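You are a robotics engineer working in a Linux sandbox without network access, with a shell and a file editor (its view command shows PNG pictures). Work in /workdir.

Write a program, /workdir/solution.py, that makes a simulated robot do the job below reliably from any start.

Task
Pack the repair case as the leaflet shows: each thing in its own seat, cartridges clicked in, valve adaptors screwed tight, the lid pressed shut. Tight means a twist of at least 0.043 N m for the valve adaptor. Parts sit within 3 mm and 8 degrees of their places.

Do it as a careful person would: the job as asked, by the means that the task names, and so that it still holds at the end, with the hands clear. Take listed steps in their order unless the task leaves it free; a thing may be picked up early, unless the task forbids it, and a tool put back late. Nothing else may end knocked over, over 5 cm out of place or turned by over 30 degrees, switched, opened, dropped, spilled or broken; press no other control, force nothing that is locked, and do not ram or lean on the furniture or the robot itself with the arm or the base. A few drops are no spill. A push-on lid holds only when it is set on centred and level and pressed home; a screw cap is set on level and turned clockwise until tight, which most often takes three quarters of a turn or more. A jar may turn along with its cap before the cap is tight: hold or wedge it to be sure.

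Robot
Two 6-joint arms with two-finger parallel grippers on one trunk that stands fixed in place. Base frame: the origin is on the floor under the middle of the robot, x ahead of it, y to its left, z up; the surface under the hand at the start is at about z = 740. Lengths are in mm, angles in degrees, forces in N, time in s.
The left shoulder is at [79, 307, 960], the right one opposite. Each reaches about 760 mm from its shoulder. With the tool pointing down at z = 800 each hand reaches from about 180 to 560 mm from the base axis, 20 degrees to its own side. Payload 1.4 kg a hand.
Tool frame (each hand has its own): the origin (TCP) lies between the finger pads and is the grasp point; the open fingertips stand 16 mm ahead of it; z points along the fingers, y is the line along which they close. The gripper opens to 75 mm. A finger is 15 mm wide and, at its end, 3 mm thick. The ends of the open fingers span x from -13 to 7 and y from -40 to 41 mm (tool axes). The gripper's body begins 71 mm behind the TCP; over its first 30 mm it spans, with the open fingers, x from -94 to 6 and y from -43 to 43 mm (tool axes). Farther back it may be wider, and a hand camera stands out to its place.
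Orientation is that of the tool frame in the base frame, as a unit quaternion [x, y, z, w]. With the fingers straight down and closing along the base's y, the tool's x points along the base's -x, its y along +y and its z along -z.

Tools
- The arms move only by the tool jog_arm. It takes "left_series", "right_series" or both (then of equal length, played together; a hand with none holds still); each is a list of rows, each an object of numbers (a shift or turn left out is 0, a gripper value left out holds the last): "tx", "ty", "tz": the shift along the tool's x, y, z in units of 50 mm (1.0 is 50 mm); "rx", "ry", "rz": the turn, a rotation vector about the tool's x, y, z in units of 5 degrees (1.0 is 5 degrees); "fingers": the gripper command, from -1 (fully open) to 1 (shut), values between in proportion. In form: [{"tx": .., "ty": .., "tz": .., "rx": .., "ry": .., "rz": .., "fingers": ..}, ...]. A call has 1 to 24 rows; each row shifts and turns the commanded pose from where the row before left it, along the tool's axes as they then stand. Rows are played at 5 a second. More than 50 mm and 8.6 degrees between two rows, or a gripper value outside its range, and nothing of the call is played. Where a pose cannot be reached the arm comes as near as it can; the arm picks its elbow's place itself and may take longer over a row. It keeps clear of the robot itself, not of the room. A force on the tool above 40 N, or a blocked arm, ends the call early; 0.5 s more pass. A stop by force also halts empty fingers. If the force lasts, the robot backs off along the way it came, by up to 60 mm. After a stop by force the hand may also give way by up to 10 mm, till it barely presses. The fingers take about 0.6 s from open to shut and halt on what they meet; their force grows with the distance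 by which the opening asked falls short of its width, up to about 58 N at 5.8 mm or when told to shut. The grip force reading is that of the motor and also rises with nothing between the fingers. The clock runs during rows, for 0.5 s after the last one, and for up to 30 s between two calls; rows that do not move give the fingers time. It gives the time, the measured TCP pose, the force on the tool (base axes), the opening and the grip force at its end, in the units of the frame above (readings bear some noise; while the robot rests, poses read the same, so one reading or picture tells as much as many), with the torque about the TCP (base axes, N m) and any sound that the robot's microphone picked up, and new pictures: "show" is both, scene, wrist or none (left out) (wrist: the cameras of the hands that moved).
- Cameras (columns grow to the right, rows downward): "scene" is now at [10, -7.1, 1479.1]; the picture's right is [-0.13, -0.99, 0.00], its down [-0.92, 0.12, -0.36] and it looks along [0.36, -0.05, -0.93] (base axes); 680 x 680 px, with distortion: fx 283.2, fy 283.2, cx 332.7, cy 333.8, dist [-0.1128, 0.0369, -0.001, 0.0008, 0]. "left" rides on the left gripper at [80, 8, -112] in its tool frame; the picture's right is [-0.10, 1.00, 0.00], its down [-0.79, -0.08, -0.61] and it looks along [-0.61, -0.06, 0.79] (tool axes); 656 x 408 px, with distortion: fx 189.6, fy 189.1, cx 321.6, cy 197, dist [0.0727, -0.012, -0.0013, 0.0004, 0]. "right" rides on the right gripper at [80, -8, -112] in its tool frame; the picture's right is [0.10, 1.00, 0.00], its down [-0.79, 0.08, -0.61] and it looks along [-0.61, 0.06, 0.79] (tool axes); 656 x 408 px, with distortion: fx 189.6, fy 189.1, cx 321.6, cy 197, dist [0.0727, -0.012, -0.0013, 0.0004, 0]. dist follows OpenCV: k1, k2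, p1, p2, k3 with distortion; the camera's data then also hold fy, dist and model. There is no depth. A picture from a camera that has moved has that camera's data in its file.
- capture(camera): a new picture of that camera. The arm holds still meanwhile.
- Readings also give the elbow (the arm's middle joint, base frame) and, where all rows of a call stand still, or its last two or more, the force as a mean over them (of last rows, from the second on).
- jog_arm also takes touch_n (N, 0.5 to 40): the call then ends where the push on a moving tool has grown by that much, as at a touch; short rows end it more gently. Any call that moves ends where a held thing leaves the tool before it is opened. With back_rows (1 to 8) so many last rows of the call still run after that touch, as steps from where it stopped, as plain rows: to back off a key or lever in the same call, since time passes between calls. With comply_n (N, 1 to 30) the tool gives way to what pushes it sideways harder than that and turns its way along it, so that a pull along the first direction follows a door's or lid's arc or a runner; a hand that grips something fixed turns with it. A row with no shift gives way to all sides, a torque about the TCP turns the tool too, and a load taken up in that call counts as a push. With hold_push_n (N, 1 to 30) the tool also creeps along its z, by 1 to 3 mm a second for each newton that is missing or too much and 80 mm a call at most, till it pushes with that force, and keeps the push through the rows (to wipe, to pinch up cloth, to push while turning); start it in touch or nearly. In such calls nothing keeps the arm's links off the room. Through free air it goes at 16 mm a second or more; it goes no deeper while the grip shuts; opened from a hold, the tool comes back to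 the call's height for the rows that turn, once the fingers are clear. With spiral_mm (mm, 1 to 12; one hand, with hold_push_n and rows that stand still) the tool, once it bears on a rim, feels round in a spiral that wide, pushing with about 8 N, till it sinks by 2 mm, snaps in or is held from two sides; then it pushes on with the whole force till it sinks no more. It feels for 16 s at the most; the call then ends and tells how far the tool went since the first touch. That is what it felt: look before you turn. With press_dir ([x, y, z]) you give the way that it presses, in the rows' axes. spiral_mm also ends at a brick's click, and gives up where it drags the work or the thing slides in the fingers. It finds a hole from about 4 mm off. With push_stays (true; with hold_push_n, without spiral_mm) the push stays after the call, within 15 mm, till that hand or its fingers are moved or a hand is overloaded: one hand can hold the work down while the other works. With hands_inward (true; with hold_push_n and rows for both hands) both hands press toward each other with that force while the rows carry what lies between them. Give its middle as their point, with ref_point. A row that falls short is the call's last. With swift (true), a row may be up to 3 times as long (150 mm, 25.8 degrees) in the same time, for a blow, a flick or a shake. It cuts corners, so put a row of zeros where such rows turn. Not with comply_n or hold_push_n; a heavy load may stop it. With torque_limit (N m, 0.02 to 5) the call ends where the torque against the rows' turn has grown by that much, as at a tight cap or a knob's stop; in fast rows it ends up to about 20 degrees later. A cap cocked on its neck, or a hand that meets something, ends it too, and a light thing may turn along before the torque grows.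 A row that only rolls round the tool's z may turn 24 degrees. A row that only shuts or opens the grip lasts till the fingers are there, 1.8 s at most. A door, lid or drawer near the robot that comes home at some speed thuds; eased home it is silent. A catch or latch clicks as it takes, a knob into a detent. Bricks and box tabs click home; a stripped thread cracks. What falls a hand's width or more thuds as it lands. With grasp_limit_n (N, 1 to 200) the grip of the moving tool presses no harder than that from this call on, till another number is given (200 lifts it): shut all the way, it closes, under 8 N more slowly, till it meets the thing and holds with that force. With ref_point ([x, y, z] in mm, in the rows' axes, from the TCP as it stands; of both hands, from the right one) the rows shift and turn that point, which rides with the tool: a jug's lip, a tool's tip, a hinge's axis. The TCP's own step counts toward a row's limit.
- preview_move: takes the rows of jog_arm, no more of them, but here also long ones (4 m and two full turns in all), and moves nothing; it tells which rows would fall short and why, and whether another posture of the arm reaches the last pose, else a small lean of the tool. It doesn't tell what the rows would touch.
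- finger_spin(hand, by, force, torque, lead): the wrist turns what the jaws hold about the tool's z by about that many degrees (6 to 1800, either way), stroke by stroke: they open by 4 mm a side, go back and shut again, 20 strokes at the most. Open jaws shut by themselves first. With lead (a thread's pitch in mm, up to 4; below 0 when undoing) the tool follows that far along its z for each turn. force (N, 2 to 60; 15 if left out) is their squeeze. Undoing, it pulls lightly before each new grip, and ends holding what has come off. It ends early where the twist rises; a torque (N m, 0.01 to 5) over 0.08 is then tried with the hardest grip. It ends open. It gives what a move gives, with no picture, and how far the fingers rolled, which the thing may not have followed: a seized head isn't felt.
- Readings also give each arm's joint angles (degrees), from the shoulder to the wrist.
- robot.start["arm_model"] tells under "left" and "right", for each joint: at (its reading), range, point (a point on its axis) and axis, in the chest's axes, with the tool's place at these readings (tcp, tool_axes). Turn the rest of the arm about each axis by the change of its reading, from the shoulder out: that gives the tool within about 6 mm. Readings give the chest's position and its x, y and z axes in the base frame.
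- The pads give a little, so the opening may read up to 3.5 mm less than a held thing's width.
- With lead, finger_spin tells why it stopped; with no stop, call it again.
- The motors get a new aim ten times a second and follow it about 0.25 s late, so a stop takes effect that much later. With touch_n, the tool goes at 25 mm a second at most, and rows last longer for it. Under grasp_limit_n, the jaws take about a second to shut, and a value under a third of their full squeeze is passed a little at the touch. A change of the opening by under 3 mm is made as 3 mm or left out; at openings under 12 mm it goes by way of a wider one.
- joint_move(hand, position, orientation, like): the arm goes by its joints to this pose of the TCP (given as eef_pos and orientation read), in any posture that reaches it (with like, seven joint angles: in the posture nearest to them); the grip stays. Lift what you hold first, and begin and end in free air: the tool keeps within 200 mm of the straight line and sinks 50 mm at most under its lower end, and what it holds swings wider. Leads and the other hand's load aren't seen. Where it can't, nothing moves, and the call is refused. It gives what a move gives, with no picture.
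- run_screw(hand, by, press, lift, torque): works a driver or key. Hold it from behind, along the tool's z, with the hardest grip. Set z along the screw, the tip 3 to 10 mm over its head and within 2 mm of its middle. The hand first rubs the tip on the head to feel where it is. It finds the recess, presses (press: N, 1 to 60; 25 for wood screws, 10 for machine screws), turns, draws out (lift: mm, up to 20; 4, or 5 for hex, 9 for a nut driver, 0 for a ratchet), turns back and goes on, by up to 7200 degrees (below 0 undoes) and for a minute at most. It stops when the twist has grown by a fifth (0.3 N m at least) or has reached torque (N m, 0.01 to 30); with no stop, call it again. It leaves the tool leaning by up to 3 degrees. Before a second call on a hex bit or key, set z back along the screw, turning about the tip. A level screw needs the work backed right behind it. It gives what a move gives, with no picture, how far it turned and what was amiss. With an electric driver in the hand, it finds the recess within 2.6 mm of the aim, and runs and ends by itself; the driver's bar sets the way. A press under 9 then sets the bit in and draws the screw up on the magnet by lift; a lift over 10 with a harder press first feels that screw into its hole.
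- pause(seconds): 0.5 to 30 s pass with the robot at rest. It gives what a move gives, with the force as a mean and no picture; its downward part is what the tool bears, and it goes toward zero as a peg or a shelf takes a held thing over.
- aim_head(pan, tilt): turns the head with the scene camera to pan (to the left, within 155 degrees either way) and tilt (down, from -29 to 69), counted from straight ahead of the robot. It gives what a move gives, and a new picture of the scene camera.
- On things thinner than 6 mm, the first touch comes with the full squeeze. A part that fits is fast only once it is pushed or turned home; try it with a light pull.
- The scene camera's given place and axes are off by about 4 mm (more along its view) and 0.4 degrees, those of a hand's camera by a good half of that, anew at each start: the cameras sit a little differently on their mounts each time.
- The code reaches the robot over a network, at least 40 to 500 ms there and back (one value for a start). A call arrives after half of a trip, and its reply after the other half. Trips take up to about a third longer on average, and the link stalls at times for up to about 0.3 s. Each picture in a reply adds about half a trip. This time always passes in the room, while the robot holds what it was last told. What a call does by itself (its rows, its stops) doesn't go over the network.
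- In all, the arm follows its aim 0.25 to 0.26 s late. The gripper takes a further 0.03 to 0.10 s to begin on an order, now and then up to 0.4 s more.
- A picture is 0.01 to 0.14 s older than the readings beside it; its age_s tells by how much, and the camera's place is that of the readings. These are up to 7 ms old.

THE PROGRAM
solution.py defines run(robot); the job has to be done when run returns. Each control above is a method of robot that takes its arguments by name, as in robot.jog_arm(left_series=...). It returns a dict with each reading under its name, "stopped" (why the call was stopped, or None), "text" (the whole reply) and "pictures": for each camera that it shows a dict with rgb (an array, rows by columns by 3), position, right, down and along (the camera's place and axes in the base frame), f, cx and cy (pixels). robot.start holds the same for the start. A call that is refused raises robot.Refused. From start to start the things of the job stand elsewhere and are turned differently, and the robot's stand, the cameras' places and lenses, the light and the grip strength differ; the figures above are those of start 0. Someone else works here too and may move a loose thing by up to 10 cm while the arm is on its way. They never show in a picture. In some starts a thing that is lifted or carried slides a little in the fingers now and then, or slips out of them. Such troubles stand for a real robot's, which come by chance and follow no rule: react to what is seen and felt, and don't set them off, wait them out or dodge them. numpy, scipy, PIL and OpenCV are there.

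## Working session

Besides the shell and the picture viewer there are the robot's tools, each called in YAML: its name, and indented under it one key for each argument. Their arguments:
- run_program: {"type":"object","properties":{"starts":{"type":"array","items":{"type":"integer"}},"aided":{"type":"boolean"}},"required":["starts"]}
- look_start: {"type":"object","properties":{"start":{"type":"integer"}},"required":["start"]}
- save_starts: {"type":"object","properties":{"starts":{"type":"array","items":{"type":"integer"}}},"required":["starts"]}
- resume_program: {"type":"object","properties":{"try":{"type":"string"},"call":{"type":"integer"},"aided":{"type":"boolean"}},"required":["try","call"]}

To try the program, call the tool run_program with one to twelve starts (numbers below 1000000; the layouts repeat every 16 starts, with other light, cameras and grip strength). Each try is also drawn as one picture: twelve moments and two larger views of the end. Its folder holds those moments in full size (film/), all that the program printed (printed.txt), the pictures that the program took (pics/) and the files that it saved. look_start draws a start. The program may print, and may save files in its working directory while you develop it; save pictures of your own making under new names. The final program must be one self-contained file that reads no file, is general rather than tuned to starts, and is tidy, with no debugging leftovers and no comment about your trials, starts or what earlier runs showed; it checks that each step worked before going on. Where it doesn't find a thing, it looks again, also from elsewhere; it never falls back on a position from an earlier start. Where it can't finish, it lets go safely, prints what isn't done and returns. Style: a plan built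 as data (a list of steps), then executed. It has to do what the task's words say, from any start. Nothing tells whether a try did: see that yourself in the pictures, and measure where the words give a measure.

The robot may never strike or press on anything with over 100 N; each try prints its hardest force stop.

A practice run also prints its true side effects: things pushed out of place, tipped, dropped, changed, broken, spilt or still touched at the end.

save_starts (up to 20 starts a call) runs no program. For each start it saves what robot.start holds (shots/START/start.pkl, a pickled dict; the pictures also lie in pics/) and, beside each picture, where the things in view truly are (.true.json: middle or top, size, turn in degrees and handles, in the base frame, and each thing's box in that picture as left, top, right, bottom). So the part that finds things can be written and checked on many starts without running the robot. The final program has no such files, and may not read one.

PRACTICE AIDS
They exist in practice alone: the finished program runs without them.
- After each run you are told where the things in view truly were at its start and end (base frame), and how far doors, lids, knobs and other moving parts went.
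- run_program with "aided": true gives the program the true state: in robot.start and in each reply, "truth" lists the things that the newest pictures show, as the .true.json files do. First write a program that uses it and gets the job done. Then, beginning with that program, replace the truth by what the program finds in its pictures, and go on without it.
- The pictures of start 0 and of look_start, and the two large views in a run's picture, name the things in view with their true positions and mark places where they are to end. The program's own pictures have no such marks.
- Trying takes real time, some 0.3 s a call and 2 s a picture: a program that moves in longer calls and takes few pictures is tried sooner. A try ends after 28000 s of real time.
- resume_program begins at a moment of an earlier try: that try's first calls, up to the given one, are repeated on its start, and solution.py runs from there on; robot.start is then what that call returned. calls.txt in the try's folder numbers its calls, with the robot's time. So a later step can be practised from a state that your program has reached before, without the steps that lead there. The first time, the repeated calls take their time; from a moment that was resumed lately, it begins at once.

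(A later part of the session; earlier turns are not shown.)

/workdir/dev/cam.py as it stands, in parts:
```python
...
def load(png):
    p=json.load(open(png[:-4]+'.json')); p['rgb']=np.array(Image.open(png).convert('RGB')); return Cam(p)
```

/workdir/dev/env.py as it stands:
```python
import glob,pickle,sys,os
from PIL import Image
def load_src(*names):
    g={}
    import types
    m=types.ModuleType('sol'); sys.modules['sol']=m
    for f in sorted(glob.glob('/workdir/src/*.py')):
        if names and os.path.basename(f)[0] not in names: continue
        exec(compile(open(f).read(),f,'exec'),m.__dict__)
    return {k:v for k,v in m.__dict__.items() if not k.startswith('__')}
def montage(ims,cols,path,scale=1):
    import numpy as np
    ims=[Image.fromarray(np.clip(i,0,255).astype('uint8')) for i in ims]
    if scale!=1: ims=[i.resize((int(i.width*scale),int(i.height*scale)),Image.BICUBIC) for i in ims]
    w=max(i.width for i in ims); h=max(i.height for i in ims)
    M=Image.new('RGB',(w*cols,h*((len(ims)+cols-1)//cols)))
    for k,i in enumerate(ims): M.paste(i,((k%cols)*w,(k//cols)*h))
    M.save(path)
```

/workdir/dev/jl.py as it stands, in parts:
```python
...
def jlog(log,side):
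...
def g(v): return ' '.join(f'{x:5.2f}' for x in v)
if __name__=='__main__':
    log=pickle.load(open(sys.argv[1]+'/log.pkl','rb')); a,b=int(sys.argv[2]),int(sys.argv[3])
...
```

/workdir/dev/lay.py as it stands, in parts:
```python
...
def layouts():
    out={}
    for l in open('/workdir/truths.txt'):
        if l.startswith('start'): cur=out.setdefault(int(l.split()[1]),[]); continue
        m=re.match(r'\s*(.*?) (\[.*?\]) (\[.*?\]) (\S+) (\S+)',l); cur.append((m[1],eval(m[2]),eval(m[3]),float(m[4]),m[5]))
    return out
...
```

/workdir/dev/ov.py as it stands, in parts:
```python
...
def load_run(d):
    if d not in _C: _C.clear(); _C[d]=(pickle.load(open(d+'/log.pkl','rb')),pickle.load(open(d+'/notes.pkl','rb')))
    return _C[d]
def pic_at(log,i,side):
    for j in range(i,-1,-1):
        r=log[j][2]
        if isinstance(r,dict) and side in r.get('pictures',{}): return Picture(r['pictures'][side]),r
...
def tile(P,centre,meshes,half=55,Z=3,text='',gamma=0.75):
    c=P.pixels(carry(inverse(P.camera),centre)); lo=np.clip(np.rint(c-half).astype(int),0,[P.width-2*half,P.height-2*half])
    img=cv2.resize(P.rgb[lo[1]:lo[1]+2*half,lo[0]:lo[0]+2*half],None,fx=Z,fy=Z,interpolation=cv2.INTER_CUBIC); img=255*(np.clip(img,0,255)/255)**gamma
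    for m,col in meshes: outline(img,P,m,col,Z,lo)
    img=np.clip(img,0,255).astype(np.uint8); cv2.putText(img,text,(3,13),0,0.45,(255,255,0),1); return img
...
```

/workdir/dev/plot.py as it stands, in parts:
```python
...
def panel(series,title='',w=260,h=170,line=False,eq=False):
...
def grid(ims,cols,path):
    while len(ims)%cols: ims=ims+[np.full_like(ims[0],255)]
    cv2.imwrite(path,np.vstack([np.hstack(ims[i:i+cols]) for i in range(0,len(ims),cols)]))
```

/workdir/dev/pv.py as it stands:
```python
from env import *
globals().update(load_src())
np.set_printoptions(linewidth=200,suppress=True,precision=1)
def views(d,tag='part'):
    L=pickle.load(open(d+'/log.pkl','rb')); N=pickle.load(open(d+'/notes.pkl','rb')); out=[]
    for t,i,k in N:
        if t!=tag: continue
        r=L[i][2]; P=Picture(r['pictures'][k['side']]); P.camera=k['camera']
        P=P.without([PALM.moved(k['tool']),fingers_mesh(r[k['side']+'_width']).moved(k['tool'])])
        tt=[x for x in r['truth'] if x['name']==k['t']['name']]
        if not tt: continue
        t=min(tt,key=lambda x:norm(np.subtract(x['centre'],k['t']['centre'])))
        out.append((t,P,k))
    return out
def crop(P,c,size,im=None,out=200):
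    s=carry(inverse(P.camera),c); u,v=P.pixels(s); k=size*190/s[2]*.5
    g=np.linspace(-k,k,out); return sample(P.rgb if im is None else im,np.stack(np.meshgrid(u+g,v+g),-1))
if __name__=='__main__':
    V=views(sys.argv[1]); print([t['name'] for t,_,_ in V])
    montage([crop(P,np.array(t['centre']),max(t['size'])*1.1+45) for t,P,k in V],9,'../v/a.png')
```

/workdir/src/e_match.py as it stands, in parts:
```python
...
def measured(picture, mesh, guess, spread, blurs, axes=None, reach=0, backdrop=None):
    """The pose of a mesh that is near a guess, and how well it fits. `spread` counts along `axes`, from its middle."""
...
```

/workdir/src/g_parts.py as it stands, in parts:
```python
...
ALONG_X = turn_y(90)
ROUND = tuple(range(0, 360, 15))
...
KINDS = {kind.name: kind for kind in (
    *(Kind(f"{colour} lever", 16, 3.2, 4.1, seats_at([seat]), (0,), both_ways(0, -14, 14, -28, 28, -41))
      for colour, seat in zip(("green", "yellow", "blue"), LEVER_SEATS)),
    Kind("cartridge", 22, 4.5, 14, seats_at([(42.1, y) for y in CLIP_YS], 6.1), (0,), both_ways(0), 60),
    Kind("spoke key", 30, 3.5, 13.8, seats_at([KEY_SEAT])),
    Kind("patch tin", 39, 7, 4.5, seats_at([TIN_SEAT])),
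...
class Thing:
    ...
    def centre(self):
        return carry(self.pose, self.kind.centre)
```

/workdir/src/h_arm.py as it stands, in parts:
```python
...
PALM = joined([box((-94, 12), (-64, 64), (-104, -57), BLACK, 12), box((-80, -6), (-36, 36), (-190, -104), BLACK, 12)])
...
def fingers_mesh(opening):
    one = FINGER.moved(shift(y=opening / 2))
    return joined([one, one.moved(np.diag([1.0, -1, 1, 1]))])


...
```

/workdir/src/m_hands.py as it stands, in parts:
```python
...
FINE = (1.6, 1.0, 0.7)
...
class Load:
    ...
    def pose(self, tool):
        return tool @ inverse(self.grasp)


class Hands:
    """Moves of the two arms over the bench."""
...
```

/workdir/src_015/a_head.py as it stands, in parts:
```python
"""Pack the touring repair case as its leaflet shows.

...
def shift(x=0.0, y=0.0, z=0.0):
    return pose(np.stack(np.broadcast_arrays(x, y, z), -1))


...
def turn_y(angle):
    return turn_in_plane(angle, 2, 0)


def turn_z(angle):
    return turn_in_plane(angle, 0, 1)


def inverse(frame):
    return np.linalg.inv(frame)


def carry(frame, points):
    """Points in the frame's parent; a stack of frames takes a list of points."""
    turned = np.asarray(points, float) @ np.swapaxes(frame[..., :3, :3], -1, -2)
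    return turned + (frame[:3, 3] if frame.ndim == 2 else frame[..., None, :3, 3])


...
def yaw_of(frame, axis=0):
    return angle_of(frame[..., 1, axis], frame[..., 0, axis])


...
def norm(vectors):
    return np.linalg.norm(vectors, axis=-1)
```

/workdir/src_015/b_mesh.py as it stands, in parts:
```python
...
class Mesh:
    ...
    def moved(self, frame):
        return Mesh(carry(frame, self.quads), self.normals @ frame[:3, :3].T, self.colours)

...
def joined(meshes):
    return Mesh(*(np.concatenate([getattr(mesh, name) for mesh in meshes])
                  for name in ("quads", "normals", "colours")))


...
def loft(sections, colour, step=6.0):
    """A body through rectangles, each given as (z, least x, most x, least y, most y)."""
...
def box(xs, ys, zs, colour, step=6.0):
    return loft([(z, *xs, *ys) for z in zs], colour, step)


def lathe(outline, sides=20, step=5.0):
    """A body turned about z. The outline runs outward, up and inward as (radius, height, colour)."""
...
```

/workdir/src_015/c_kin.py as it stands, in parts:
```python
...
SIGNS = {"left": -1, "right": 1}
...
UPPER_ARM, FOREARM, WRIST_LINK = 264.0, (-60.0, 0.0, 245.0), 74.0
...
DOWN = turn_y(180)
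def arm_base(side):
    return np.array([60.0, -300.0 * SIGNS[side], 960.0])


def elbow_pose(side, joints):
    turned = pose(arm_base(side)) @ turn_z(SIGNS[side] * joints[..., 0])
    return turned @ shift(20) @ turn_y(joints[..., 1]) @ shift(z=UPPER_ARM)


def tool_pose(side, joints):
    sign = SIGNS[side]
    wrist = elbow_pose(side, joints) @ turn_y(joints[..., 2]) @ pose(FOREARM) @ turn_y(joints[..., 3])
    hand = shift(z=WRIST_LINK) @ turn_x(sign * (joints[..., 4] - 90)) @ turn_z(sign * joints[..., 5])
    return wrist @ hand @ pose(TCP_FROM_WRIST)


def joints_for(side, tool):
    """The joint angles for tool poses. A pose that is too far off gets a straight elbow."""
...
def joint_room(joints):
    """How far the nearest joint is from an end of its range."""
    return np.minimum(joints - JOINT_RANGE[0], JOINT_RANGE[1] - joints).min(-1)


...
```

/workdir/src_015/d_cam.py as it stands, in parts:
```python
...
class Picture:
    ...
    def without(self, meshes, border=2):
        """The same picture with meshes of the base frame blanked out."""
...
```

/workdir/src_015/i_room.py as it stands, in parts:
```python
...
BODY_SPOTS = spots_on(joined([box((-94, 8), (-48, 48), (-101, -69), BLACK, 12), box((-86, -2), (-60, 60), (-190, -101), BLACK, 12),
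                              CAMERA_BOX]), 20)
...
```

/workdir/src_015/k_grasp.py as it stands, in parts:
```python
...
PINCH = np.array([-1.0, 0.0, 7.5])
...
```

View /workdir/v/ov.png

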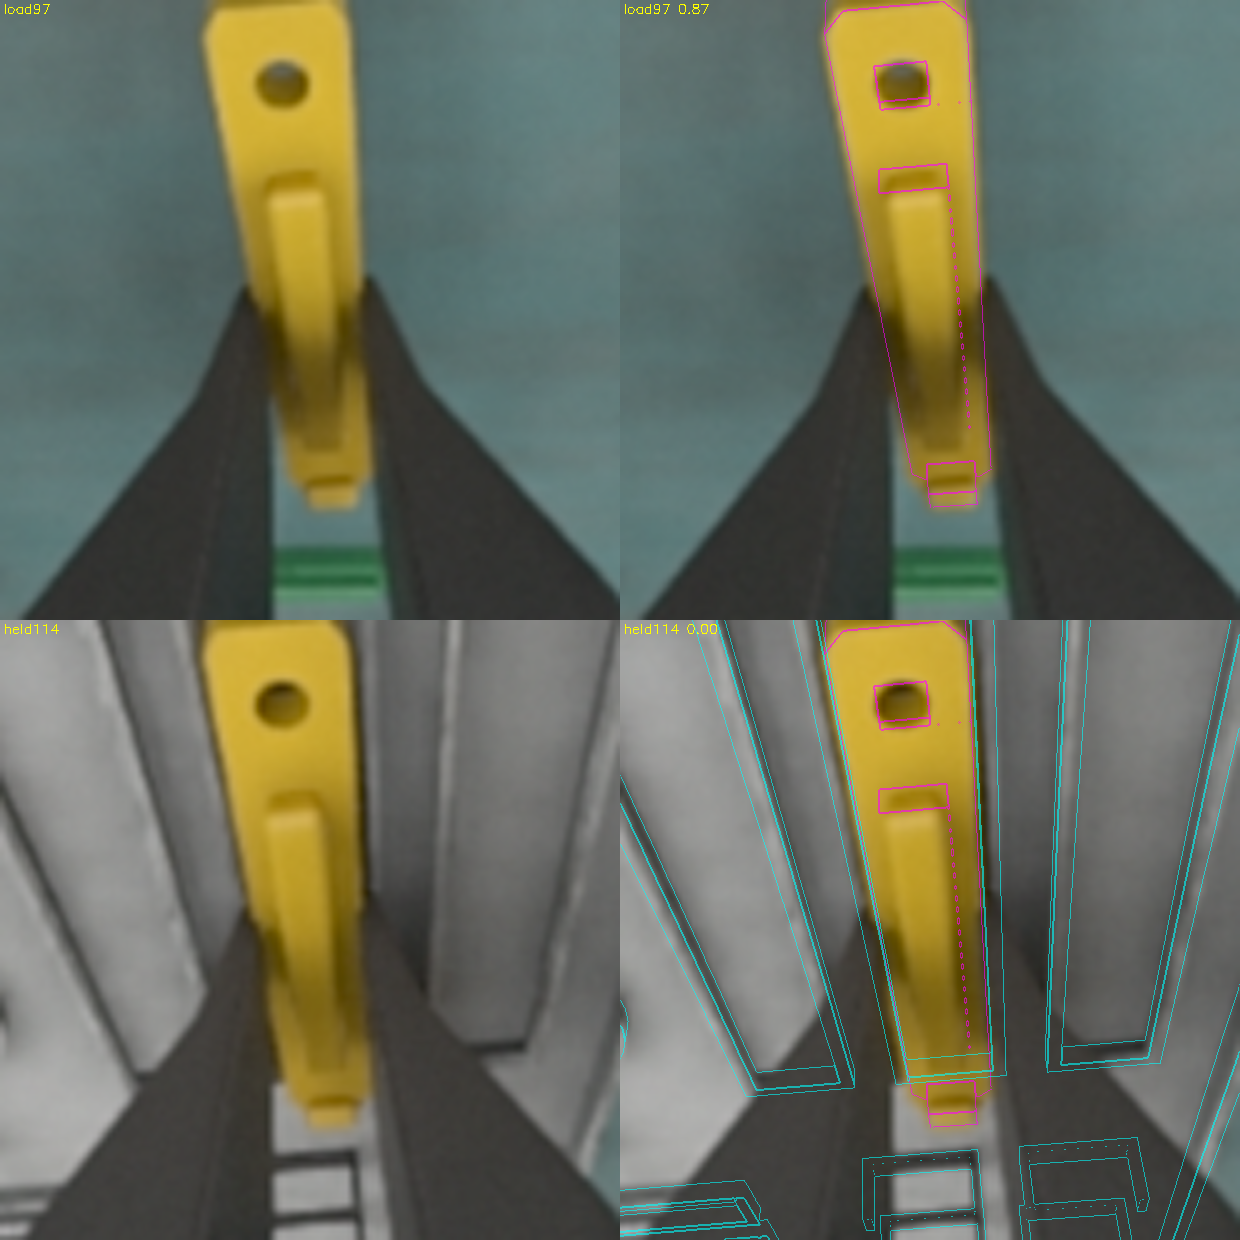

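```bash
cd /workdir/dev; cat > b2.py <<'EOF'
from jl import *
for s in (0,3,10,12):
  log=pickle.load(open(f'../runs/017_start{s}/log.pkl','rb'))
  for side in SIGNS:
    R=[]
    for i,q,A,q1,r in jlog(log,side):
        if len(A)==1 and 'show' in log[i][1]: R.append((q[2],abs(q1[2]-q[2]),norm(tool_pose(side,q1)[:3,3]-tool_pose(side,q)[:3,3]),norm(r[side+'_ft_force'])))
    R=np.array(R); o=f'{s} {side[0]} '
    for a,b in ((0,40),(40,50),(50,60),(60,70),(70,80),(80,100),(100,180)):
        m=(R[:,0]>=a)&(R[:,0]<b)
        o+=f'| {a}:n{m.sum():2d} '+(' '.join(f'{np.sqrt((R[m,k]**2).mean()):.2f}' for k in (1,2))+f' {R[m,3].mean():.0f}N' if m.any() else '            ')
    print(o)
EOF
python3 b2.py; cat > b3.py <<'EOF'
from env import *
globals().update(load_src())
from lay import layouts
yaw,tilt=np.array(list(itertools.product(range(0,360,15),np.arange(-45,46,2.5)))).T
def best(p,z,yaws=None,j3=58):
    out=[]
    for side in SIGNS:
        Y,Tt=(yaw,tilt) if yaws is None else np.array(list(itertools.product(yaws,np.arange(-45,46,2.5)))).T
        T=shift(p[0],p[1],z)@turn_z(Y)@turn_y(-Tt)@DOWN@pose(-PINCH); q=joints_for(side,T); ok=(joint_room(q)>4)&(q[:,2]>j3)&(carry(T,BODY_SPOTS)[...,2].min(-1)>748)
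        out.append(np.abs(Tt[ok]).min() if ok.any() else 99)
    return out
if __name__=='__main__':
  for s,T in layouts().items():
    c=[t for t in T if t[0]=='repair case'][0]; case=shift(*c[1][:2],740)@turn_z(c[3]); o=[]
    for n,k in KINDS.items():
        for seat in k.seats:
            P=case@seat; b=best(P[:3,3],P[2,3]+k.tips+7.5,None if k.spins==ROUND else [yaw_of(P),yaw_of(P)+180]); o.append('%s%d/%d'%(n.split()[-1][:2],*b))
    print(s,c[1][:2],c[3],' '.join(o).replace('99','-'))
    print('    r:',sorted(int(min(norm(np.array(t[1][:2])-arm_base(x)[:2]) for x in SIGNS)) for t in T if t[0]!='repair case'))
EOF
python3 b3.py
```

```text
0 l | 0:n 4 0.07 0.12 3N| 40:n27 0.04 0.42 4N| 50:n20 0.05 0.21 5N| 60:n 4 0.03 0.13 5N| 70:n 3 0.00 0.07 4N| 80:n25 0.02 0.39 3N| 100:n 7 0.01 0.10 3N
0 r | 0:n 2 0.05 0.07 4N| 40:n 2 0.01 0.20 2N| 50:n 0             | 60:n 6 0.03 0.20 3N| 70:n 8 0.04 0.25 4N| 80:n 4 0.02 0.15 2N| 100:n33 0.02 0.19 2N
3 l | 0:n11 0.14 0.53 7N| 40:n13 0.07 0.37 6N| 50:n 4 0.01 0.22 8N| 60:n17 0.05 0.42 3N| 70:n 2 0.02 0.11 3N| 80:n10 0.03 0.13 2N| 100:n18 0.02 0.15 2N
3 r | 0:n 2 1.10 3.80 3N| 40:n 0             | 50:n 7 0.02 0.12 4N| 60:n 0             | 70:n 0             | 80:n 8 0.01 0.12 2N| 100:n 7 0.04 0.22 3N
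10 l | 0:n31 0.10 0.55 6N| 40:n 0             | 50:n31 0.08 0.54 5N| 60:n 3 0.03 0.16 2N| 70:n 2 0.03 0.12 3N| 80:n13 0.03 0.12 3N| 100:n21 0.02 0.17 2N
10 r | 0:n 0             | 40:n 0             | 50:n 4 0.01 0.23 6N| 60:n 2 0.00 0.07 3N| 70:n 5 0.01 0.16 1N| 80:n 1 0.01 0.19 4N| 100:n16 0.02 0.14 3N
12 l | 0:n21 0.39 5.26 5N| 40:n13 0.17 0.91 6N| 50:n 0             | 60:n 0             | 70:n39 0.04 0.19 4N| 80:n 5 0.00 0.16 2N| 100:n 9 0.03 0.11 2N
12 r | 0:n 6 0.49 2.35 7N| 40:n 6 0.02 0.08 4N| 50:n 3 0.06 0.41 9N| 60:n 3 0.02 0.08 5N| 70:n 3 0.03 0.20 3N| 80:n 9 0.01 0.15 2N| 100:n 9 0.02 0.13 2N
0 [453.0, -204.0] -90.0 le37/0 le-/0 le-/0 ca-/0 ca-/0 ke37/0 ti27/0 ta7/0 pa-/0 pa-/0 ad-/0 ad-/0 ce-/0 ce-/0 he-/0 ch-/0 po-/0
    r: [265, 290, 352, 354, 384, 387, 398, 458, 472, 477, 501, 568, 588, 588, 603]
1 [485.0, -157.0] 97.0 le-/0 le-/0 le-/0 ca27/0 ca35/0 ke-/0 ti-/0 ta-/0 pa-/12 pa-/15 ad10/0 ad22/2 ce0/0 ce0/0 he27/0 ch30/17 po32/12
    r: [266, 291, 319, 346, 347, 368, 388, 395, 417, 460, 492, 518, 651, 656, 732]
2 [435.0, -79.0] -85.0 le5/2 le12/12 le20/7 ca45/0 ca35/0 ke0/0 ti0/0 ta0/0 pa25/0 pa22/0 ad45/0 ad40/0 ce-/0 ce-/0 he35/0 ch35/0 po30/0
    r: [265, 311, 315, 325, 346, 382, 405, 417, 474, 518, 543, 584, 588, 649, 731]
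3 [434.0, -34.0] 82.0 le30/0 le20/0 le12/0 ca0/0 ca0/5 ke22/0 ti27/0 ta37/0 pa20/17 pa15/25 ad0/17 ad0/27 ce0/0 ce0/7 he0/20 ch0/32 po5/27
    r: [199, 201, 220, 229, 242, 297, 309, 312, 317, 358, 395, 445, 463, 525, 582]
4 [612.0, -37.0] 96.0 le-/- le-/- le-/- ca42/- ca-/- ke-/- ti-/- ta-/45 pa-/- pa-/- ad30/- ad35/- ce10/37 ce22/42 he40/- ch45/- po-/-
    r: [345, 355, 361, 367, 415, 439, 452, 457, 469, 502, 506, 522, 551, 602, 728]
5 [490.0, -100.0] -90.0 le27/17 le40/12 le-/32 ca-/5 ca-/0 ke17/0 ti2/0 ta0/0 pa42/0 pa-/0 ad-/0 ad-/0 ce-/0 ce-/0 he45/0 ch45/0 po40/0
    r: [309, 317, 333, 336, 360, 364, 406, 425, 447, 489, 490, 540, 553, 592, 680]
6 [431.0, 4.0] -1.0 le0/0 le0/0 le0/2 ca7/27 ca12/20 ke2/0 ti0/0 ta0/0 pa25/5 pa35/12 ad27/30 ad32/27 ce22/37 ce22/35 he25/15 ch37/22 po32/5
    r: [207, 279, 280, 325, 338, 350, 395, 404, 425, 460, 479, 527, 553, 588, 612]
7 [326.0, 82.0] -88.0 le0/20 le0/25 le0/30 ca0/2 ca0/0 ke0/0 ti0/0 ta0/17 pa0/0 pa0/0 ad0/0 ad0/0 ce0/0 ce0/0 he0/0 ch0/0 po0/0
    r: [148, 153, 157, 215, 222, 234, 270, 307, 312, 356, 409, 421, 422, 431, 488]
8 [436.0, -111.0] -106.0 le5/5 le-/10 le-/17 ca-/0 ca-/0 ke0/0 ti0/0 ta0/0 pa22/0 pa27/0 ad45/0 ad37/0 ce-/0 ce-/0 he35/0 ch32/0 po27/0
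    r: [269, 274, 275, 279, 283, 298, 310, 317, 341, 367, 397, 432, 441, 489, 594]
9 [462.0, -219.0] -89.0 le42/0 le-/0 le-/0 ca-/0 ca-/0 ke42/0 ti32/0 ta20/0 pa-/0 pa-/0 ad-/0 ad-/0 ce-/0 ce-/0 he-/0 ch-/0 po-/0
    r: [263, 295, 305, 329, 358, 383, 393, 397, 406, 493, 502, 548, 558, 607, 657]
10 [353.0, -64.0] -90.0 le0/0 le0/0 le0/2 ca22/0 ca15/0 ke0/0 ti0/0 ta0/0 pa0/0 pa5/0 ad27/0 ad22/0 ce35/0 ce32/0 he10/0 ch22/0 po0/0
    r: [126, 165, 206, 216, 284, 299, 307, 310, 316, 368, 427, 448, 470, 490, 596]
11 [380.0, -153.0] -93.0 le10/0 le17/0 le27/0 ca-/0 ca42/0 ke5/0 ti0/0 ta0/0 pa22/0 pa-/0 ad-/0 ad45/0 ce-/0 ce-/0 he40/0 ch42/0 po35/0
    r: [190, 219, 266, 311, 320, 326, 338, 369, 377, 407, 456, 500, 504, 518, 554]
12 [440.0, -100.0] -90.0 le12/0 le20/10 le32/17 ca-/0 ca42/0 ke2/0 ti0/0 ta0/0 pa30/0 pa42/0 ad-/0 ad42/0 ce-/0 ce-/0 he37/0 ch37/0 po32/0
    r: [264, 286, 315, 367, 374, 383, 437, 451, 466, 490, 504, 538, 549, 582, 611]
13 [390.0, -100.0] -90.0 le0/0 le7/0 le15/5 ca40/0 ca30/0 ke0/0 ti0/0 ta0/0 pa20/0 pa12/0 ad40/0 ad35/0 ce-/0 ce45/0 he30/0 ch32/0 po27/0
    r: [263, 265, 278, 300, 313, 328, 355, 375, 421, 444, 484, 505, 527, 566, 630]
14 [567.0, -117.0] 96.0 le-/- le-/0 le-/0 ca40/0 ca-/- ke-/32 ti-/30 ta-/30 pa-/35 pa-/37 ad27/27 ad35/35 ce12/7 ce22/22 he37/32 ch42/45 po45/42
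    r: [322, 328, 345, 354, 358, 380, 398, 423, 446, 456, 457, 475, 525, 576, 637]
15 [484.0, -116.0] 92.0 le-/0 le-/0 le45/0 ca20/0 ca30/0 ke42/0 ti-/0 ta-/0 pa45/17 pa40/20 ad0/2 ad12/20 ce0/0 ce0/0 he22/5 ch27/30 po30/25
    r: [247, 263, 295, 296, 299, 371, 375, 396, 424, 468, 475, 507, 619, 621, 622]
```

```bash
cd /workdir/dev; cat > b4.py <<'EOF'
from jl import *
import plot
print(open('plot.py').read()[:1500])
EOF
python3 b4.py
```

```text
import numpy as np, cv2
COL=[(200,60,0),(0,0,220),(0,150,0),(150,0,150),(0,140,200),(90,90,90)]
def panel(series,title='',w=260,h=170,line=False,eq=False):
    im=np.full((h,w,3),255,'u1')
    X=np.concatenate([np.ravel(s[0]) for s in series]); Y=np.concatenate([np.ravel(s[1]) for s in series])
    x0,x1,y0,y1=X.min(),X.max(),Y.min(),Y.max()
    if x1-x0<1e-9: x1+=1
    if y1-y0<1e-9: y1+=1
    fx=lambda x:(38+(x-x0)/(x1-x0)*(w-46)).astype(int); fy=lambda y:(h-16-(y-y0)/(y1-y0)*(h-32)).astype(int)
    def ticks(a,b):
        s=10**np.floor(np.log10((b-a)/2.5)); s*= 5 if (b-a)/s>14 else 2 if (b-a)/s>6 else 1
        return np.arange(np.ceil(a/s)*s,b+1e-9,s)
    for t in ticks(x0,x1): u=int(fx(np.array(t))); cv2.line(im,(u,14),(u,h-14),(225,)*3); cv2.putText(im,f'{round(t,3):g}',(u-8,h-3),0,.33,(0,0,0))
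    for t in ticks(y0,y1): v=int(fy(np.array(t))); cv2.line(im,(36,v),(w,v),(225,)*3); cv2.putText(im,f'{round(t,3):g}',(1,v+3),0,.33,(0,0,0))
    for k,(x,y) in enumerate(series):
        P=np.stack([fx(np.ravel(x)*1.),fy(np.ravel(y)*1.)],1)
        if line: cv2.polylines(im,[P.astype('i4')],False,COL[k%6],1,cv2.LINE_AA)
        for p in P: cv2.circle(im,tuple(map(int,p)),2 if not line else 1,COL[k%6],-1)
    cv2.putText(im,title,(40,10),0,.38,(0,0,0)); return im
def grid(ims,cols,path):
    while len(ims)%cols: ims=ims+[np.full_like(ims[0],255)]
    cv2.imwrite(path,np.vstack([np.hstack(ims[i:i+cols]) for i in range(0,len(ims),cols)]))
```

```bash
cd /workdir/dev; cat > b4.py <<'EOF'
from jl import *
import plot
ims=[]
for s,side in ((0,'left'),(0,'right'),(3,'left'),(10,'left'),(12,'left'),(12,'right')):
    log=pickle.load(open(f'../runs/017_start{s}/log.pkl','rb'))
    for j in (1,2,3):
        D={1:[],-1:[]}
        for i,q,A,q1,r in jlog(log,side):
            if len(A)<7 or len(A)==24 or np.abs(A[-2]-A[-3]).max()>1e-3: continue
            w=np.sign(A[-2,j]-A[-1,j])
            if abs(A[-2,j]-A[-1,j])<.2 or w*(q1[j]-q[j])<.5: continue
            if r[side+'_eef_pos'][2]<772 and w>0 and j==1: continue
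            T=tool_pose(side,q1); com=carry(T,[-44,0,-120]); E=elbow_pose(side,q1); W=(E@turn_y(q1[2])@pose(FOREARM))[:3,3]; b=arm_base(side)
            rr=lambda p:norm((p-b)[:2])
            x=[0,rr(com),rr(com)-rr(E[:3,3]),rr(com)-rr(W)][j]
            D[int(w)].append((x,np.clip(A[-2,j]-q1[j],-4,4)))
        ims.append(plot.panel([np.array(D[w]).T for w in (1,-1) if D[w]],f'{s}{side[0]} j{j+1}',w=230,h=180))
plot.grid(ims,6,'../v/p.png')
EOF
python3 b4.py
```

```text
(no output)
```

View /workdir/v/p.png

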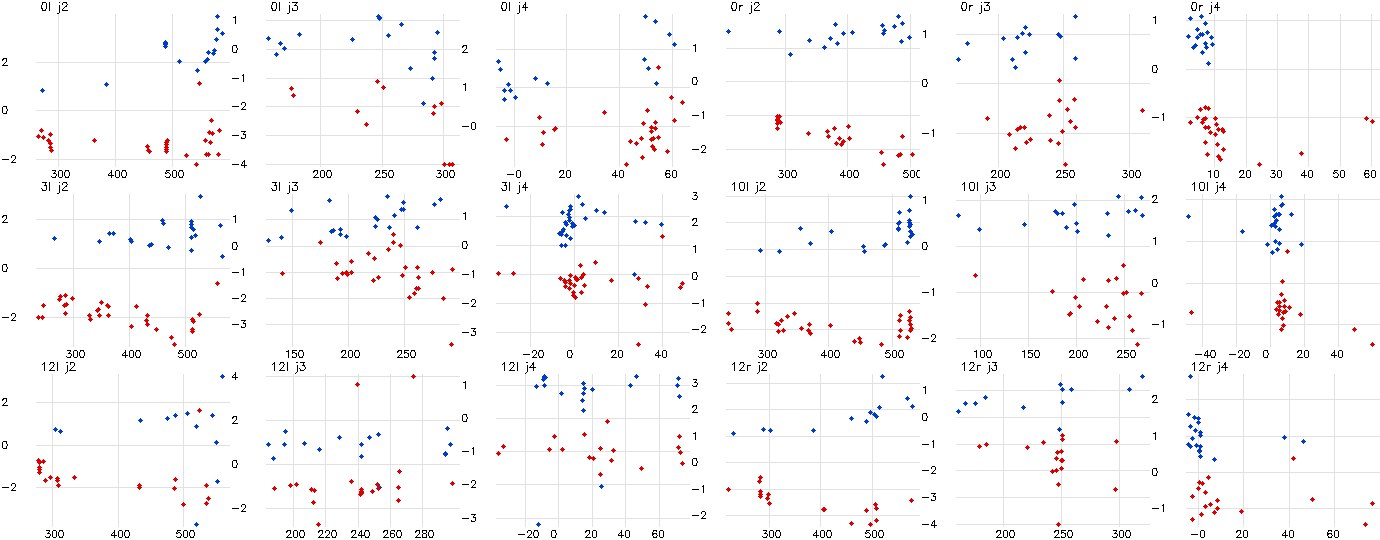

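```bash
cd /workdir/dev; python3 - <<'EOF'
from ov import *
T=[]
for s,ids in ((3,[57,86,104]),(10,[66,88]),(12,[59,64]),(0,[81])):
    log,notes=load_run(f'../runs/017_start{s}')
    for t,i,k in notes:
        if i in ids and t=='thing':
            P,r=pic_at(log,i,k['side']); P.camera=k['camera']; K=KINDS[k['kind']]
            T.append(tile(P,carry(k['found'],K.centre-[12,0,0]*np.sign(carry(inverse(k['found']),P.camera[:3,3])[0])*-1),[],80,2,f'{s}:{i}',gamma=.6))
montage(T,4,'../v/ov.png')
EOF
cat pfit.py | head -60
```

```text
from pv import *
ALONG_X=turn_y(90)
def bar(sections,colour): return loft([(x,-top,0,-h,h) for x,h,top in sections],colour).moved(ALONG_X)
def lever(p,c):
    t,r0,r1,rw,rt,hx,hw,hole,hr=p
    return joined([bar([(-52,5.5,t),(-49.5,8,t),(hole-hr,8,t)],c[0]),bar([(hole+hr,8,t),(49.5,8,t),(52,5.5,t)],c[0]),
      box((hole-hr,hole+hr),(hr,8),(0,t),c[0]),box((hole-hr,hole+hr),(-8,-hr),(0,t),c[0]),box((hole-hr,hole+hr),(-hr,hr),(0,t-2),c[1]),
      box((r0,r1),(-rw,rw),(t,rt),c[0]),box((hx,51.5),(-hw,hw),(t,13),c[0])])
def L(o,c,**k): return lathe([(r,z,c[i]) for r,z,i in o],**k)
def tape(p,c): return L([(p[1],0,0),(p[0],0,0),(p[0],16,0),(p[2],16,1),(p[1],16,2),(p[1],0,3)],c,sides=28)
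def tin(p,c): return L([(0,0,0),(p[0],0,0),(p[0],p[1],0),(p[2],p[1],1),(p[2],17,1),(0,17,2)],c,sides=28)
def key(p,c): return L([(p[1],0,0),(p[0],0,0),(p[0],12,0),(p[1],12,1),(p[1],0,2)],c,sides=24)
def pad(p,c):
    h,w,l,g=p; b=(2*l-2*g)/3
    return joined([box((-5.5,5.5),(-21,21),(0,h),c[0])]+[box((-w,w),(y-b/2,y+b/2),(h,15),c[1]) for y in(-b-g,0,b+g)])
def glue(p,c): return L([(0,0,0),(10,0,0),(10,p[0],0),(p[1],p[2],1),(p[1],31,2),(0,31,3)],c)
def chalk(p,c): return L([(0,0,0),(p[0],0,0),(p[0],30,0),(0,30,1)],c,sides=16)
def head(p,c): return L([(0,0,0),(p[0],0,0),(p[0],p[1],0),(p[2],p[1],1),(p[2],p[3],1),(p[4],p[3],2),(p[4],30,3),(0,30,4)],c)
def cell(p,c): return L([(0,0,0),(6,0,0),(6,p[0],0),(6,p[1],1),(p[2],p[1],2),(p[2],30,3),(0,30,3)],c,sides=16)
def cart(p,c): return L([(0,-44,0),(5.5,-42.5,0),(9.5,-38.5,0),(11,-33,0),(11,p[0],0),(11,p[1],1),(11,p[2],0),(p[3],(p[2]+p[4])/2,0),(p[5],p[4],0),(p[5],44,0),(0,44,0)],c).moved(shift(z=11)@ALONG_X)
def adaptor(p,c): return L([(p[3],p[0]-3,2),(p[3],0,2),(p[1],0,1),(p[1],p[0],0),(p[2],p[0],1),(p[2],20,0),(0,20,1)],c,sides=16).moved(shift(-10,0,7.3)@ALONG_X)
LP=[8,-30,30,4,11,47,5,-43,3]
M=dict(blue=(lever,LP,[(60,95,185),(15,25,50)]),yellow=(lever,LP,[(205,160,35),(50,40,10)]),green=(lever,LP,[(45,125,65),(15,35,20)]),
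 tape=(tape,[21,11.65,12.8],[(35,35,35),(55,55,55),(150,110,70),(80,60,40)]),tin=(tin,[18.8,11,19.5],[(130,130,130),(45,110,55),(70,130,80)]),key=(key,[14.7,4.45],[(110,110,110),(150,150,150),(50,50,50)]),
 pad=(pad,[4,4.7,20,1.5],[(170,170,170),(170,80,60)]),glue=(glue,[21,7.5,23],[(170,135,30),(190,150,35),(180,180,180),(205,205,205)]),chalk=(chalk,[6],[(200,200,195),(210,210,205)]),
 head=(head,[8.9,12,10.3,20,5.5],[(110,30,25),(35,35,35),(60,60,60),(140,105,40),(200,155,65)]),cell=(cell,[20,29,2.3],[(35,35,35),(140,110,40),(190,150,65),(190,190,190)]),
 cart=(cart,[-27,10,16,9,30,4.3],[(140,140,140),(200,100,35)]),adaptor=(adaptor,[11,7.3,3.5,3.2],[(170,135,50),(140,110,40),(60,45,15)]))
NM={'rim tape':'tape','patch tin':'tin','round spoke key':'key','brake pad':'pad','marking chalk':'chalk','glue pot':'glue','inflator head':'head','lamp cell':'cell','gas cartridge':'cart','valve adaptor':'adaptor'}
def collect(dirs):
    V={}
    for d in dirs:
      for t,P,k in views(d):
        T=shift(t['centre'][0],t['centre'][1],740)@turn_z(t['yaw']); best=None
        for n in (['blue','yellow','green'] if 'lever' in t['name'] else [NM[t['name']]]):
          for fl in ((0,180) if n in('blue','yellow','green','adaptor','cart') else (0,)):
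            f,p,c=M[n]; pa=painter(f(p,c)); v=slide(P,pa,P.view_of(T@turn_z(fl)),2,40); rz=.01 if n not in('blue','yellow','green','adaptor','cart','pad') else 8
            m=match(P,pa,v,[15,15,4,.1,.1,rz],(2,1.2,.8,.7))
            e=to_six(inverse(T@turn_z(fl))@P.camera@m.view); m.view=P.view_of(T@turn_z(fl)@shift(*e[:3])@turn_z(e[5]*(rz>1)))
            m=match(P,pa,m.view,[15,15,6,.1,.1,rz],(1.2,.8,.7))
            if best is None or m.score>best[0].score: best=m,n,fl
        m,n,fl=best; e=(P.camera@m.view)[:3,3]-T[:3,3]; print(n,fl,round(m.score,2),e,k['side'],end=' | ')
        if m.score>.5: V.setdefault(n,[]).append([P,m.view])
    return V
if __name__=='__main__':
    V=collect(sys.argv[1:]); pickle.dump({n:[(vars(P),v) for P,v in x] for n,x in V.items()},open('pv.pkl','wb'))Traceback (most recent call last):
  File "<stdin>", line 8, in <module>
TypeError: can't multiply sequence by non-int of type 'numpy.float64'
```

```bash
cd /workdir/dev; python3 - <<'EOF'
from ov import *
T=[]
for s,ids in ((3,[57,86,104]),(10,[66,88]),(12,[59,64]),(0,[81])):
    log,notes=load_run(f'../runs/017_start{s}')
    for t,i,k in notes:
        if i in ids and t=='thing':
            P,r=pic_at(log,i,k['side']); P.camera=k['camera']; K=KINDS[k['kind']]
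            T.append(tile(P,carry(k['found'],K.centre+np.array([12,0,0])*np.sign(carry(inverse(k['found']),P.camera[:3,3])[0])),[],80,2,f'{s}:{i}',gamma=.6))
montage(T,4,'../v/ov.png')
EOF
```

```text
(no output)
```

View /workdir/v/ov.png

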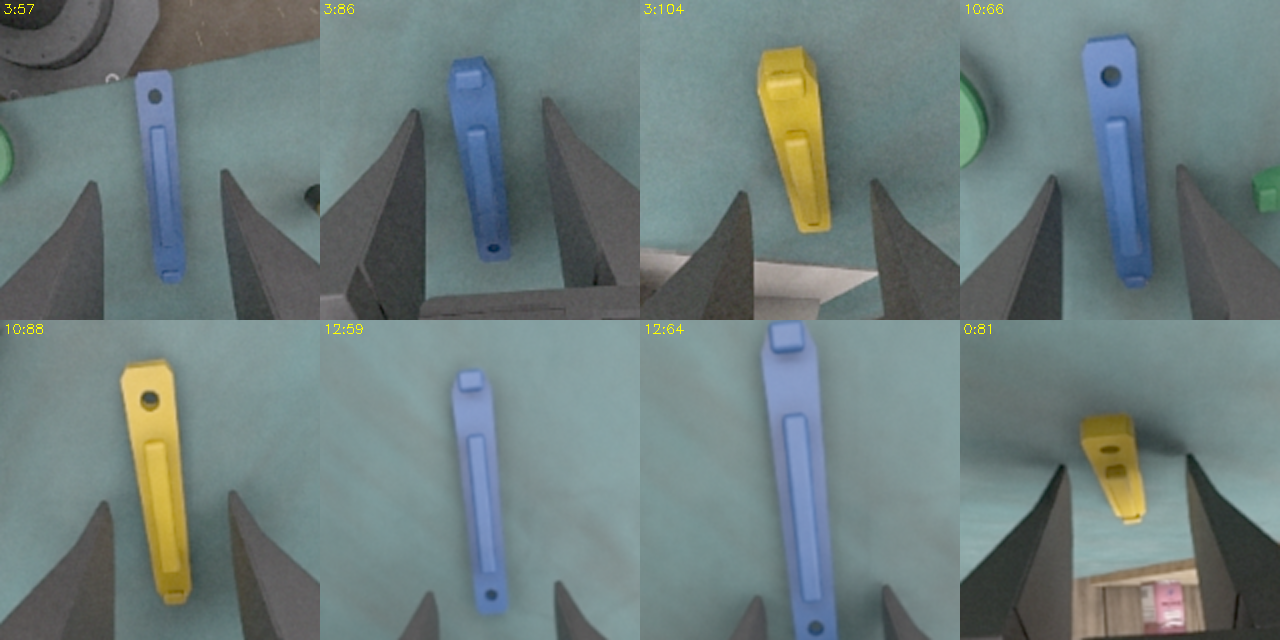

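```bash
cd /workdir/dev; cat > lfit.py <<'EOF'
from ov import *
def lever(p,colour):
    t,h,xa,ha,xb,hb,r0,r1,rw,rt,hx,hy,hw,ht,ox,orr=p
    def bar(*sections): return loft([(x,-t,0,-half,half) for x,half in sections],colour).moved(ALONG_X)
    def ridge(x0,x1,w,top): return loft([(t,x0,x1,-w,w),(top-1,x0,x1,-w,w),(top,x0+.8,x1-.8,-w+.8,w-.8)],colour)
    hole=lathe([(orr*1.42,t,None),(orr,t,colour),(orr,0,np.multiply(colour,.45))],12).moved(shift(ox))
    return joined([bar((-51.8,ha),(xa,h),(ox-orr,h)),bar((ox+orr,h),(xb,h),(51.8,hb)),box((ox-orr,ox+orr),(orr,h),(0,t),colour),box((ox-orr,ox+orr),(-h,-orr),(0,t),colour),hole,ridge(r0,r1,rw,rt),ridge(hx,hy,hw,ht)])
p=np.array([6.4,7.7,-49.3,5.5,43,5,-29.5,30,3.8,10.4,45.5,51.5,4.5,12.7,-41.8,3.0])
COL={'green':(45,112,62),'yello':(180,140,40),'blue ':(55,85,155)}
V=[]
for s in (0,3,10,12):
    log,notes=load_run(f'../runs/017_start{s}')
    for t,i,k in notes:
        if t=='thing' and 'lever' in k['kind']:
            P,r=pic_at(log,i,k['side']); P.camera=k['camera']; T=k['camera']@inverse(k['camera'])
            tool=k['tool']; P=P.without([PALM.moved(tool),fingers_mesh(r[k['side']+'_width']).moved(tool)],1); V.append([P,k['found'],COL[k['kind'][:5]]])
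def score(p,upd=False):
    S=[]
    for v in V:
        f,s=measured(v[0],lever(p,v[2]),v[1],[3,3,3,.5,.5,1],(1.0,.7,.7) if upd else (.7,))
        if upd: v[1]=f
        S.append(s)
    return np.mean(S)
print(len(V),np.mean([measured(v[0],KINDS['blue lever'].mesh,v[1],[3,3,3,.5,.5,1],(.7,))[1] for v in V if v[2][0]==55]))
for it,st in enumerate((.7,.5,.35)):
    best=score(p,True); best=score(p)
    for j in range(len(p)):
        d=st*(3 if j==4 else 1); e=np.eye(len(p))[j]*d; a,b=score(p+e),score(p-e); c=a+b-2*best
        x=np.clip((b-a)/(2*c),-1.5,1.5) if c<0 else np.sign(a-b); s=score(p+x*e)
        if s>best: p=p+x*e; best=s
    print(round(best,3),p,flush=True)
EOF
timeout 560 python3 lfit.py
```

```text
18 0.7271105647087097
0.801 [  6.9   7.9 -48.8   5.7  46.1   4.5 -29.   29.7   4.8  11.4  44.8  52.    4.7  11.6 -41.8   3.5]
0.808 [  7.6   7.9 -49.    5.7  45.6   4.6 -29.   29.7   5.4  12.2  45.2  52.3   5.   11.2 -41.9   3.5]
0.809 [  7.4   7.9 -49.3   6.1  45.6   4.8 -29.   29.7   5.4  12.4  45.2  52.6   5.   11.  -41.9   3.5]
```

```bash
cd /workdir/dev; cat > b5.py <<'EOF'
from ov import *
import sol
for s in (0,3,10,12):
    log,notes=load_run(f'../runs/017_start{s}'); o=[]
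    for t,i,k in notes:
        if t in('load','thing') and k['kind'] in ('chalk','glue pot','rim tape') : o.append(f"{k['kind'][:2]}{t[0]}{i}:{k['score']:.2f}")
    print(s,*o)
EOF
python3 b5.py; python3 show.py ../runs/017_start10 chalk glue | cut -c1-1000;  python3 show.py ../runs/017_start12 key tape chalk glue | cut -c1-800
```

```text
0 rit446:0.86 rit450:0.77 ril457:0.43 cht682:0.89 cht687:0.83 chl695:0.18 glt702:0.90 glt706:0.86 gll714:0.83
3 rit240:0.93 rit244:0.90 ril256:0.72 cht371:0.92 cht375:0.87 chl387:0.55 glt408:0.92 glt412:0.89 gll424:0.86
10 rit169:0.95 rit171:0.94 ril183:0.64 cht298:0.92 cht302:0.92 chl308:0.62 glt470:0.88 glt475:0.83 gll483:0.79
12 rit284:0.88 rit288:0.07 cht409:0.72 cht412:0.66 cht416:0.03 glt422:0.91 glt427:0.75 gll434:0.64

begin293 kind=chalk | thing298 0.92 [-4.7 -1.0 .2 -.0 -.0 .0] | touch301 rise=.3 | thing302 0.92 [-.1 -.6 -.5 -.0 .0 .0] | shut305 opening=10.8 off=.8 .7 18.7 .5 -.6 120 | load308 0.62 [-.5 .2 .0 -.4 -.1 .0] | held311 0.54 | over311 gap=5.1 change=.0 .7 .0 -4.0 4.5 .0 lean=1.4 | held320 0.65 | over320 gap=18.5 change=.0 2.0 .0 -.4 -1.0 .0 lean=1.0 | held327 0.63 | over327 gap=11.5 change=.0 1.3 .0 -.2 -.1 .0 lean=1.1 | sunk329 gap=-.7 off=-3.4 -4.2 -.5 -1.8 .3 .4 | held329 0.56 | held331 0.55 | over331 gap=4.9 change=.0 .5 .0 4.8 -.5 .0 lean=.9 | held340 0.58 | over340 gap=5.3 change=.0 .6 .0 1.1 -.2 .0 lean=.9 | held342 0.64 | over342 gap=7.2 change=.0 .8 .0 .9 -.1 .0 lean=.9 | held351 0.61 | over351 gap=5.1 change=.0 .6 .0 2.2 .1 .0 lean=.9 | held360 0.58 | over360 gap=7.9 change=.0 .9 .0 .6 .2 .0 lean=.9 | sunk366 gap=-2.4 off=-.2 -.6 -2.3 -.9 -.3 .3 | held366 0.45 | held368 0.58 | over368 gap=5.2 change=.0 .5 .0 2.3 -.7 .0 lean=.9 | held373 0.58 | over373 gap=14.2 change=.0 1.6 .0 
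begin467 kind=glue pot | thing470 0.88 [-4.4 .2 -2.5 -.0 .0 .0] | touch474 rise=5.2 | thing475 0.83 [-.1 .9 1.1 -.0 .0 .0] | shut480 opening=18.5 off=-.6 .2 16.0 -.9 -.5 -105 | load483 0.79 [-.4 -.9 .2 -1.1 .1 .0] | held486 0.75 | over486 gap=17.0 change=.0 2.0 .0 -.9 1.3 .0 lean=.2 | held489 0.74 | over489 gap=17.1 change=.0 2.0 .0 .0 -.1 .0 lean=.2 | sunk491 gap=-3.5 off=-.4 -.1 -3.5 .2 .2 .3 | held491 0.66 | held493 0.72 | over493 gap=2.1 change=.0 .3 .0 2.2 .1 .0 lean=.2 | held495 0.68 | over495 gap=2.2 change=.0 .3 .0 -.4 .1 .0 lean=.2 | sunk498 gap=-3.5 off=-.1 -.2 -3.5 .1 .0 .3 | held498 0.65 | held500 0.68 | over500 gap=-.3 change=.0 .0 .0 2.6 .9 .0 lean=.5 rough | held507 0.70 | over507 gap=.4 change=.0 .0 .0 -.2 -.1 .0 lean=.4 rough | held517 0.68 | over517 gap=.4 change=.0 .1 .0 -.3 .1 .0 lean=.4 rough | held523 0.68 | over523 gap=1.6 change=.0 .2 .0 .4 .3 .0 lean=.4 | sunk528 gap=-2.4 off=-.2 1.1 -2.3 .2 -.1 -.2 | held528 0.58 | held530 0.69 | over530 gap=3.5 change=.0 .3 .

begin229 kind=spoke key | thing234 0.76 [11.2 .9 .2 .0 .0 .0] | touch238 rise=-6.0 | thing239 0.75 [13.4 -6.5 -6.5 .0 .0 .0] | shut248 opening=.0 off=-13.1 3.0 34 29 -4.2 163 | trouble249 why=the fingers missed the spoke key | 
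begin279 kind=rim tape | thing284 0.88 [-5.5 1.7 -29 -.0 .0 -.0] | touch287 rise=-9.3 | thing288 0.07 [8.6 -5.9 -10.0 -.0 -.0 -.0] | trouble288 why=the rim tape is not where it was | 
begin405 kind=chalk | thing409 0.72 [26 -26 10.3 .0 -.0 -.0] | thing412 0.66 [-10.8 -10.5 1.3 -.0 -.0 .0] | touch415 rise=-8.4 | thing416 0.03 [18.7 -2.5 -3.8 .0 -.0 .0] | trouble416 why=the chalk is not where it was | 
begin416 kind=glue pot | thing422 0.91 [10.0 -2.1 -12.6 -.0 -.0 .0] | touch426 rise=10.0 | thing427 0.75 [1.9 -1.8 -1.6 .0 .0 -.0] | shut431 opening=18.8 off=-.7 .2 16.6 -17.0 -28 -58 | load434 0.64 [-1.0 1.0 .5 5.3 7.4 .0] | held436 0.53 | over436 gap=18.4 change=.0 2.0 .0 -2.5 .2 .0 lean=.4 | held443 0.62 | over443 gap=19.5 change=.0 1.9 .0 .2 -.5 .0 lean=.4 | sunk453 gap=1.6 off=.5 -2.4 1.7 -.3 -.5 .1 | held453 0.47 | held455 0.46 | over455 gap=.2 change=.0 -.6 .0 11.0 1.5 .0 lean=1.6 rough | held465 0.37 | over465 gap=.1 change=.0 -.1 .0 2.6 -.2 .0 lean=.2 rough | held475 0.46 | over475 gap=.7 change=.0 -.0 .0 1.4 .5 .0 lean=.0 rough | held485 0.48 | over485 gap=1.3 change=.0 .1 .0 .5 -.9 .0 lean=.1 rough | held495 0.49 | over495 gap=1.8 change=.0 .2 .0 -.1 -.1 .0 lean=.1 | sunk497 gap
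```

```bash
cd /workdir/dev; cat > b6.py <<'EOF'
from ov import *
class H: pass
def backdrop(P,case):
    h=H(); h.bench=H(); h.bench.case=case; return Hands.backdrop(h,P,None)
for s in (0,3,10,12):
    log,notes=load_run(f'../runs/017_start{s}')
    for t,i,k in notes:
        if t=='done':
            P,r=pic_at(log,i,k['side']); P.camera=k['camera']; K=KINDS[k['kind']]; tool=k['tool']
            P=P.without([PALM.moved(tool),fingers_mesh(r[k['side']+'_width']).moved(tool)],1); b=backdrop(P,k['case']); o=''
            for sp in ([3,3,3,.05,.05,.01],[.5,.5,4,.05,.05,.01]):
                f,sc=measured(P,K.mesh,k['found'],sp,FINE,backdrop=b); e=inverse(k['case'])@f; e0=inverse(k['case'])@k['found']
                o+=f' {sc:.2f} {e[:3,3]-e0[:3,3]}'
            tr=[x for x in log[-1][2]['truth'] if norm(np.subtract(x['centre'][:2],k['found'][:2,3]))<12]
            print(s,k['kind'],o,[x['centre'][2]-k['found'][2,3]-K.centre[2] for x in tr])
EOF
python3 b6.py
```

```text
0 cartridge  0.69 [ 0.1 -0.7 -0.6] 0.68 [ 0.1 -0.7 -0.5] [np.float64(1.8999999999999773)]
0 spoke key  0.43 [-0.1  0.5 -2.6] 0.42 [-0.2  0.3 -2.5] [np.float64(1.5)]
0 patch tin  0.58 [1.  0.5 1.5] 0.60 [0.4 0.2 0.2] [np.float64(2.0)]
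0 brake pad  0.63 [-1.1  0.4 -2. ] 0.60 [-0.7  0.1 -1.2] [np.float64(1.0)]
0 lamp cell  0.60 [-1.2 -0.5 -0.9] 0.60 [-0.1 -0.2 -3.1] [np.float64(1.5)]
0 inflator head  0.70 [-2.8 -1.   2.8] 0.72 [-0.4 -0.2 -2. ] [np.float64(1.5)]
0 glue pot  0.84 [-0.4 -0.4 -0.4] 0.84 [-0.1 -0.3 -0.9] [np.float64(1.0)]
3 spoke key  0.37 [ 0.3  0.2 -5.1] 0.36 [ 0.1  0.2 -5.7] [np.float64(1.5)]
3 patch tin  0.55 [0.6 0.8 2.3] 0.55 [0.5 0.7 2.6] [np.float64(2.0)]
3 rim tape  0.19 [3.4 0.5 1.5] 0.17 [0.6 0.4 3.1] []
3 lamp cell  0.67 [-0.9  1.2  1.2] 0.68 [ 0.1  0.3 -1.4] [np.float64(1.5)]
3 inflator head  0.78 [-1.5  1.3  1.1] 0.79 [-0.2  0.8 -1.9] [np.float64(1.5)]
3 chalk  0.83 [-0.1 -2.  -2.6] 0.81 [-0.  -0.2 -0.6] [np.float64(1.5)]
3 glue pot  0.69 [ 0.7 -0.1 -0.1] 0.69 [ 0.3  0.2 -0.9] [np.float64(1.0)]
10 spoke key  0.51 [-0.4  0.3 -3.3] 0.51 [-0.3  0.1 -2.8] [np.float64(1.5)]
10 patch tin  0.71 [ 0.1 -1.2  1.1] 0.70 [-0.1 -0.7  0.1] [np.float64(2.0)]
10 rim tape  0.82 [-0.1 -0.3  0.3] 0.82 [-0.1 -0.3  0.3] [np.float64(1.5)]
10 lamp cell  0.72 [ 3.9 -1.2  2.2] 0.73 [ 0.2 -0.3 -0.7] [np.float64(1.5)]
10 inflator head  0.84 [2.1 0.2 2.3] 0.85 [ 0.7 -0.3 -1.1] [np.float64(1.5)]
12 patch tin  0.67 [-0.5  0.  -1.6] 0.67 [-0.3 -0.1 -1.3] [np.float64(2.0)]
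12 brake pad  0.63 [-1.2  0.3 -1. ] 0.60 [-0.8 -0.  -0.5] [np.float64(1.0)]
12 lamp cell  0.62 [-0.7 -0.4 -1.2] 0.61 [-0.  -0.1 -2.8] [np.float64(1.5)]
```

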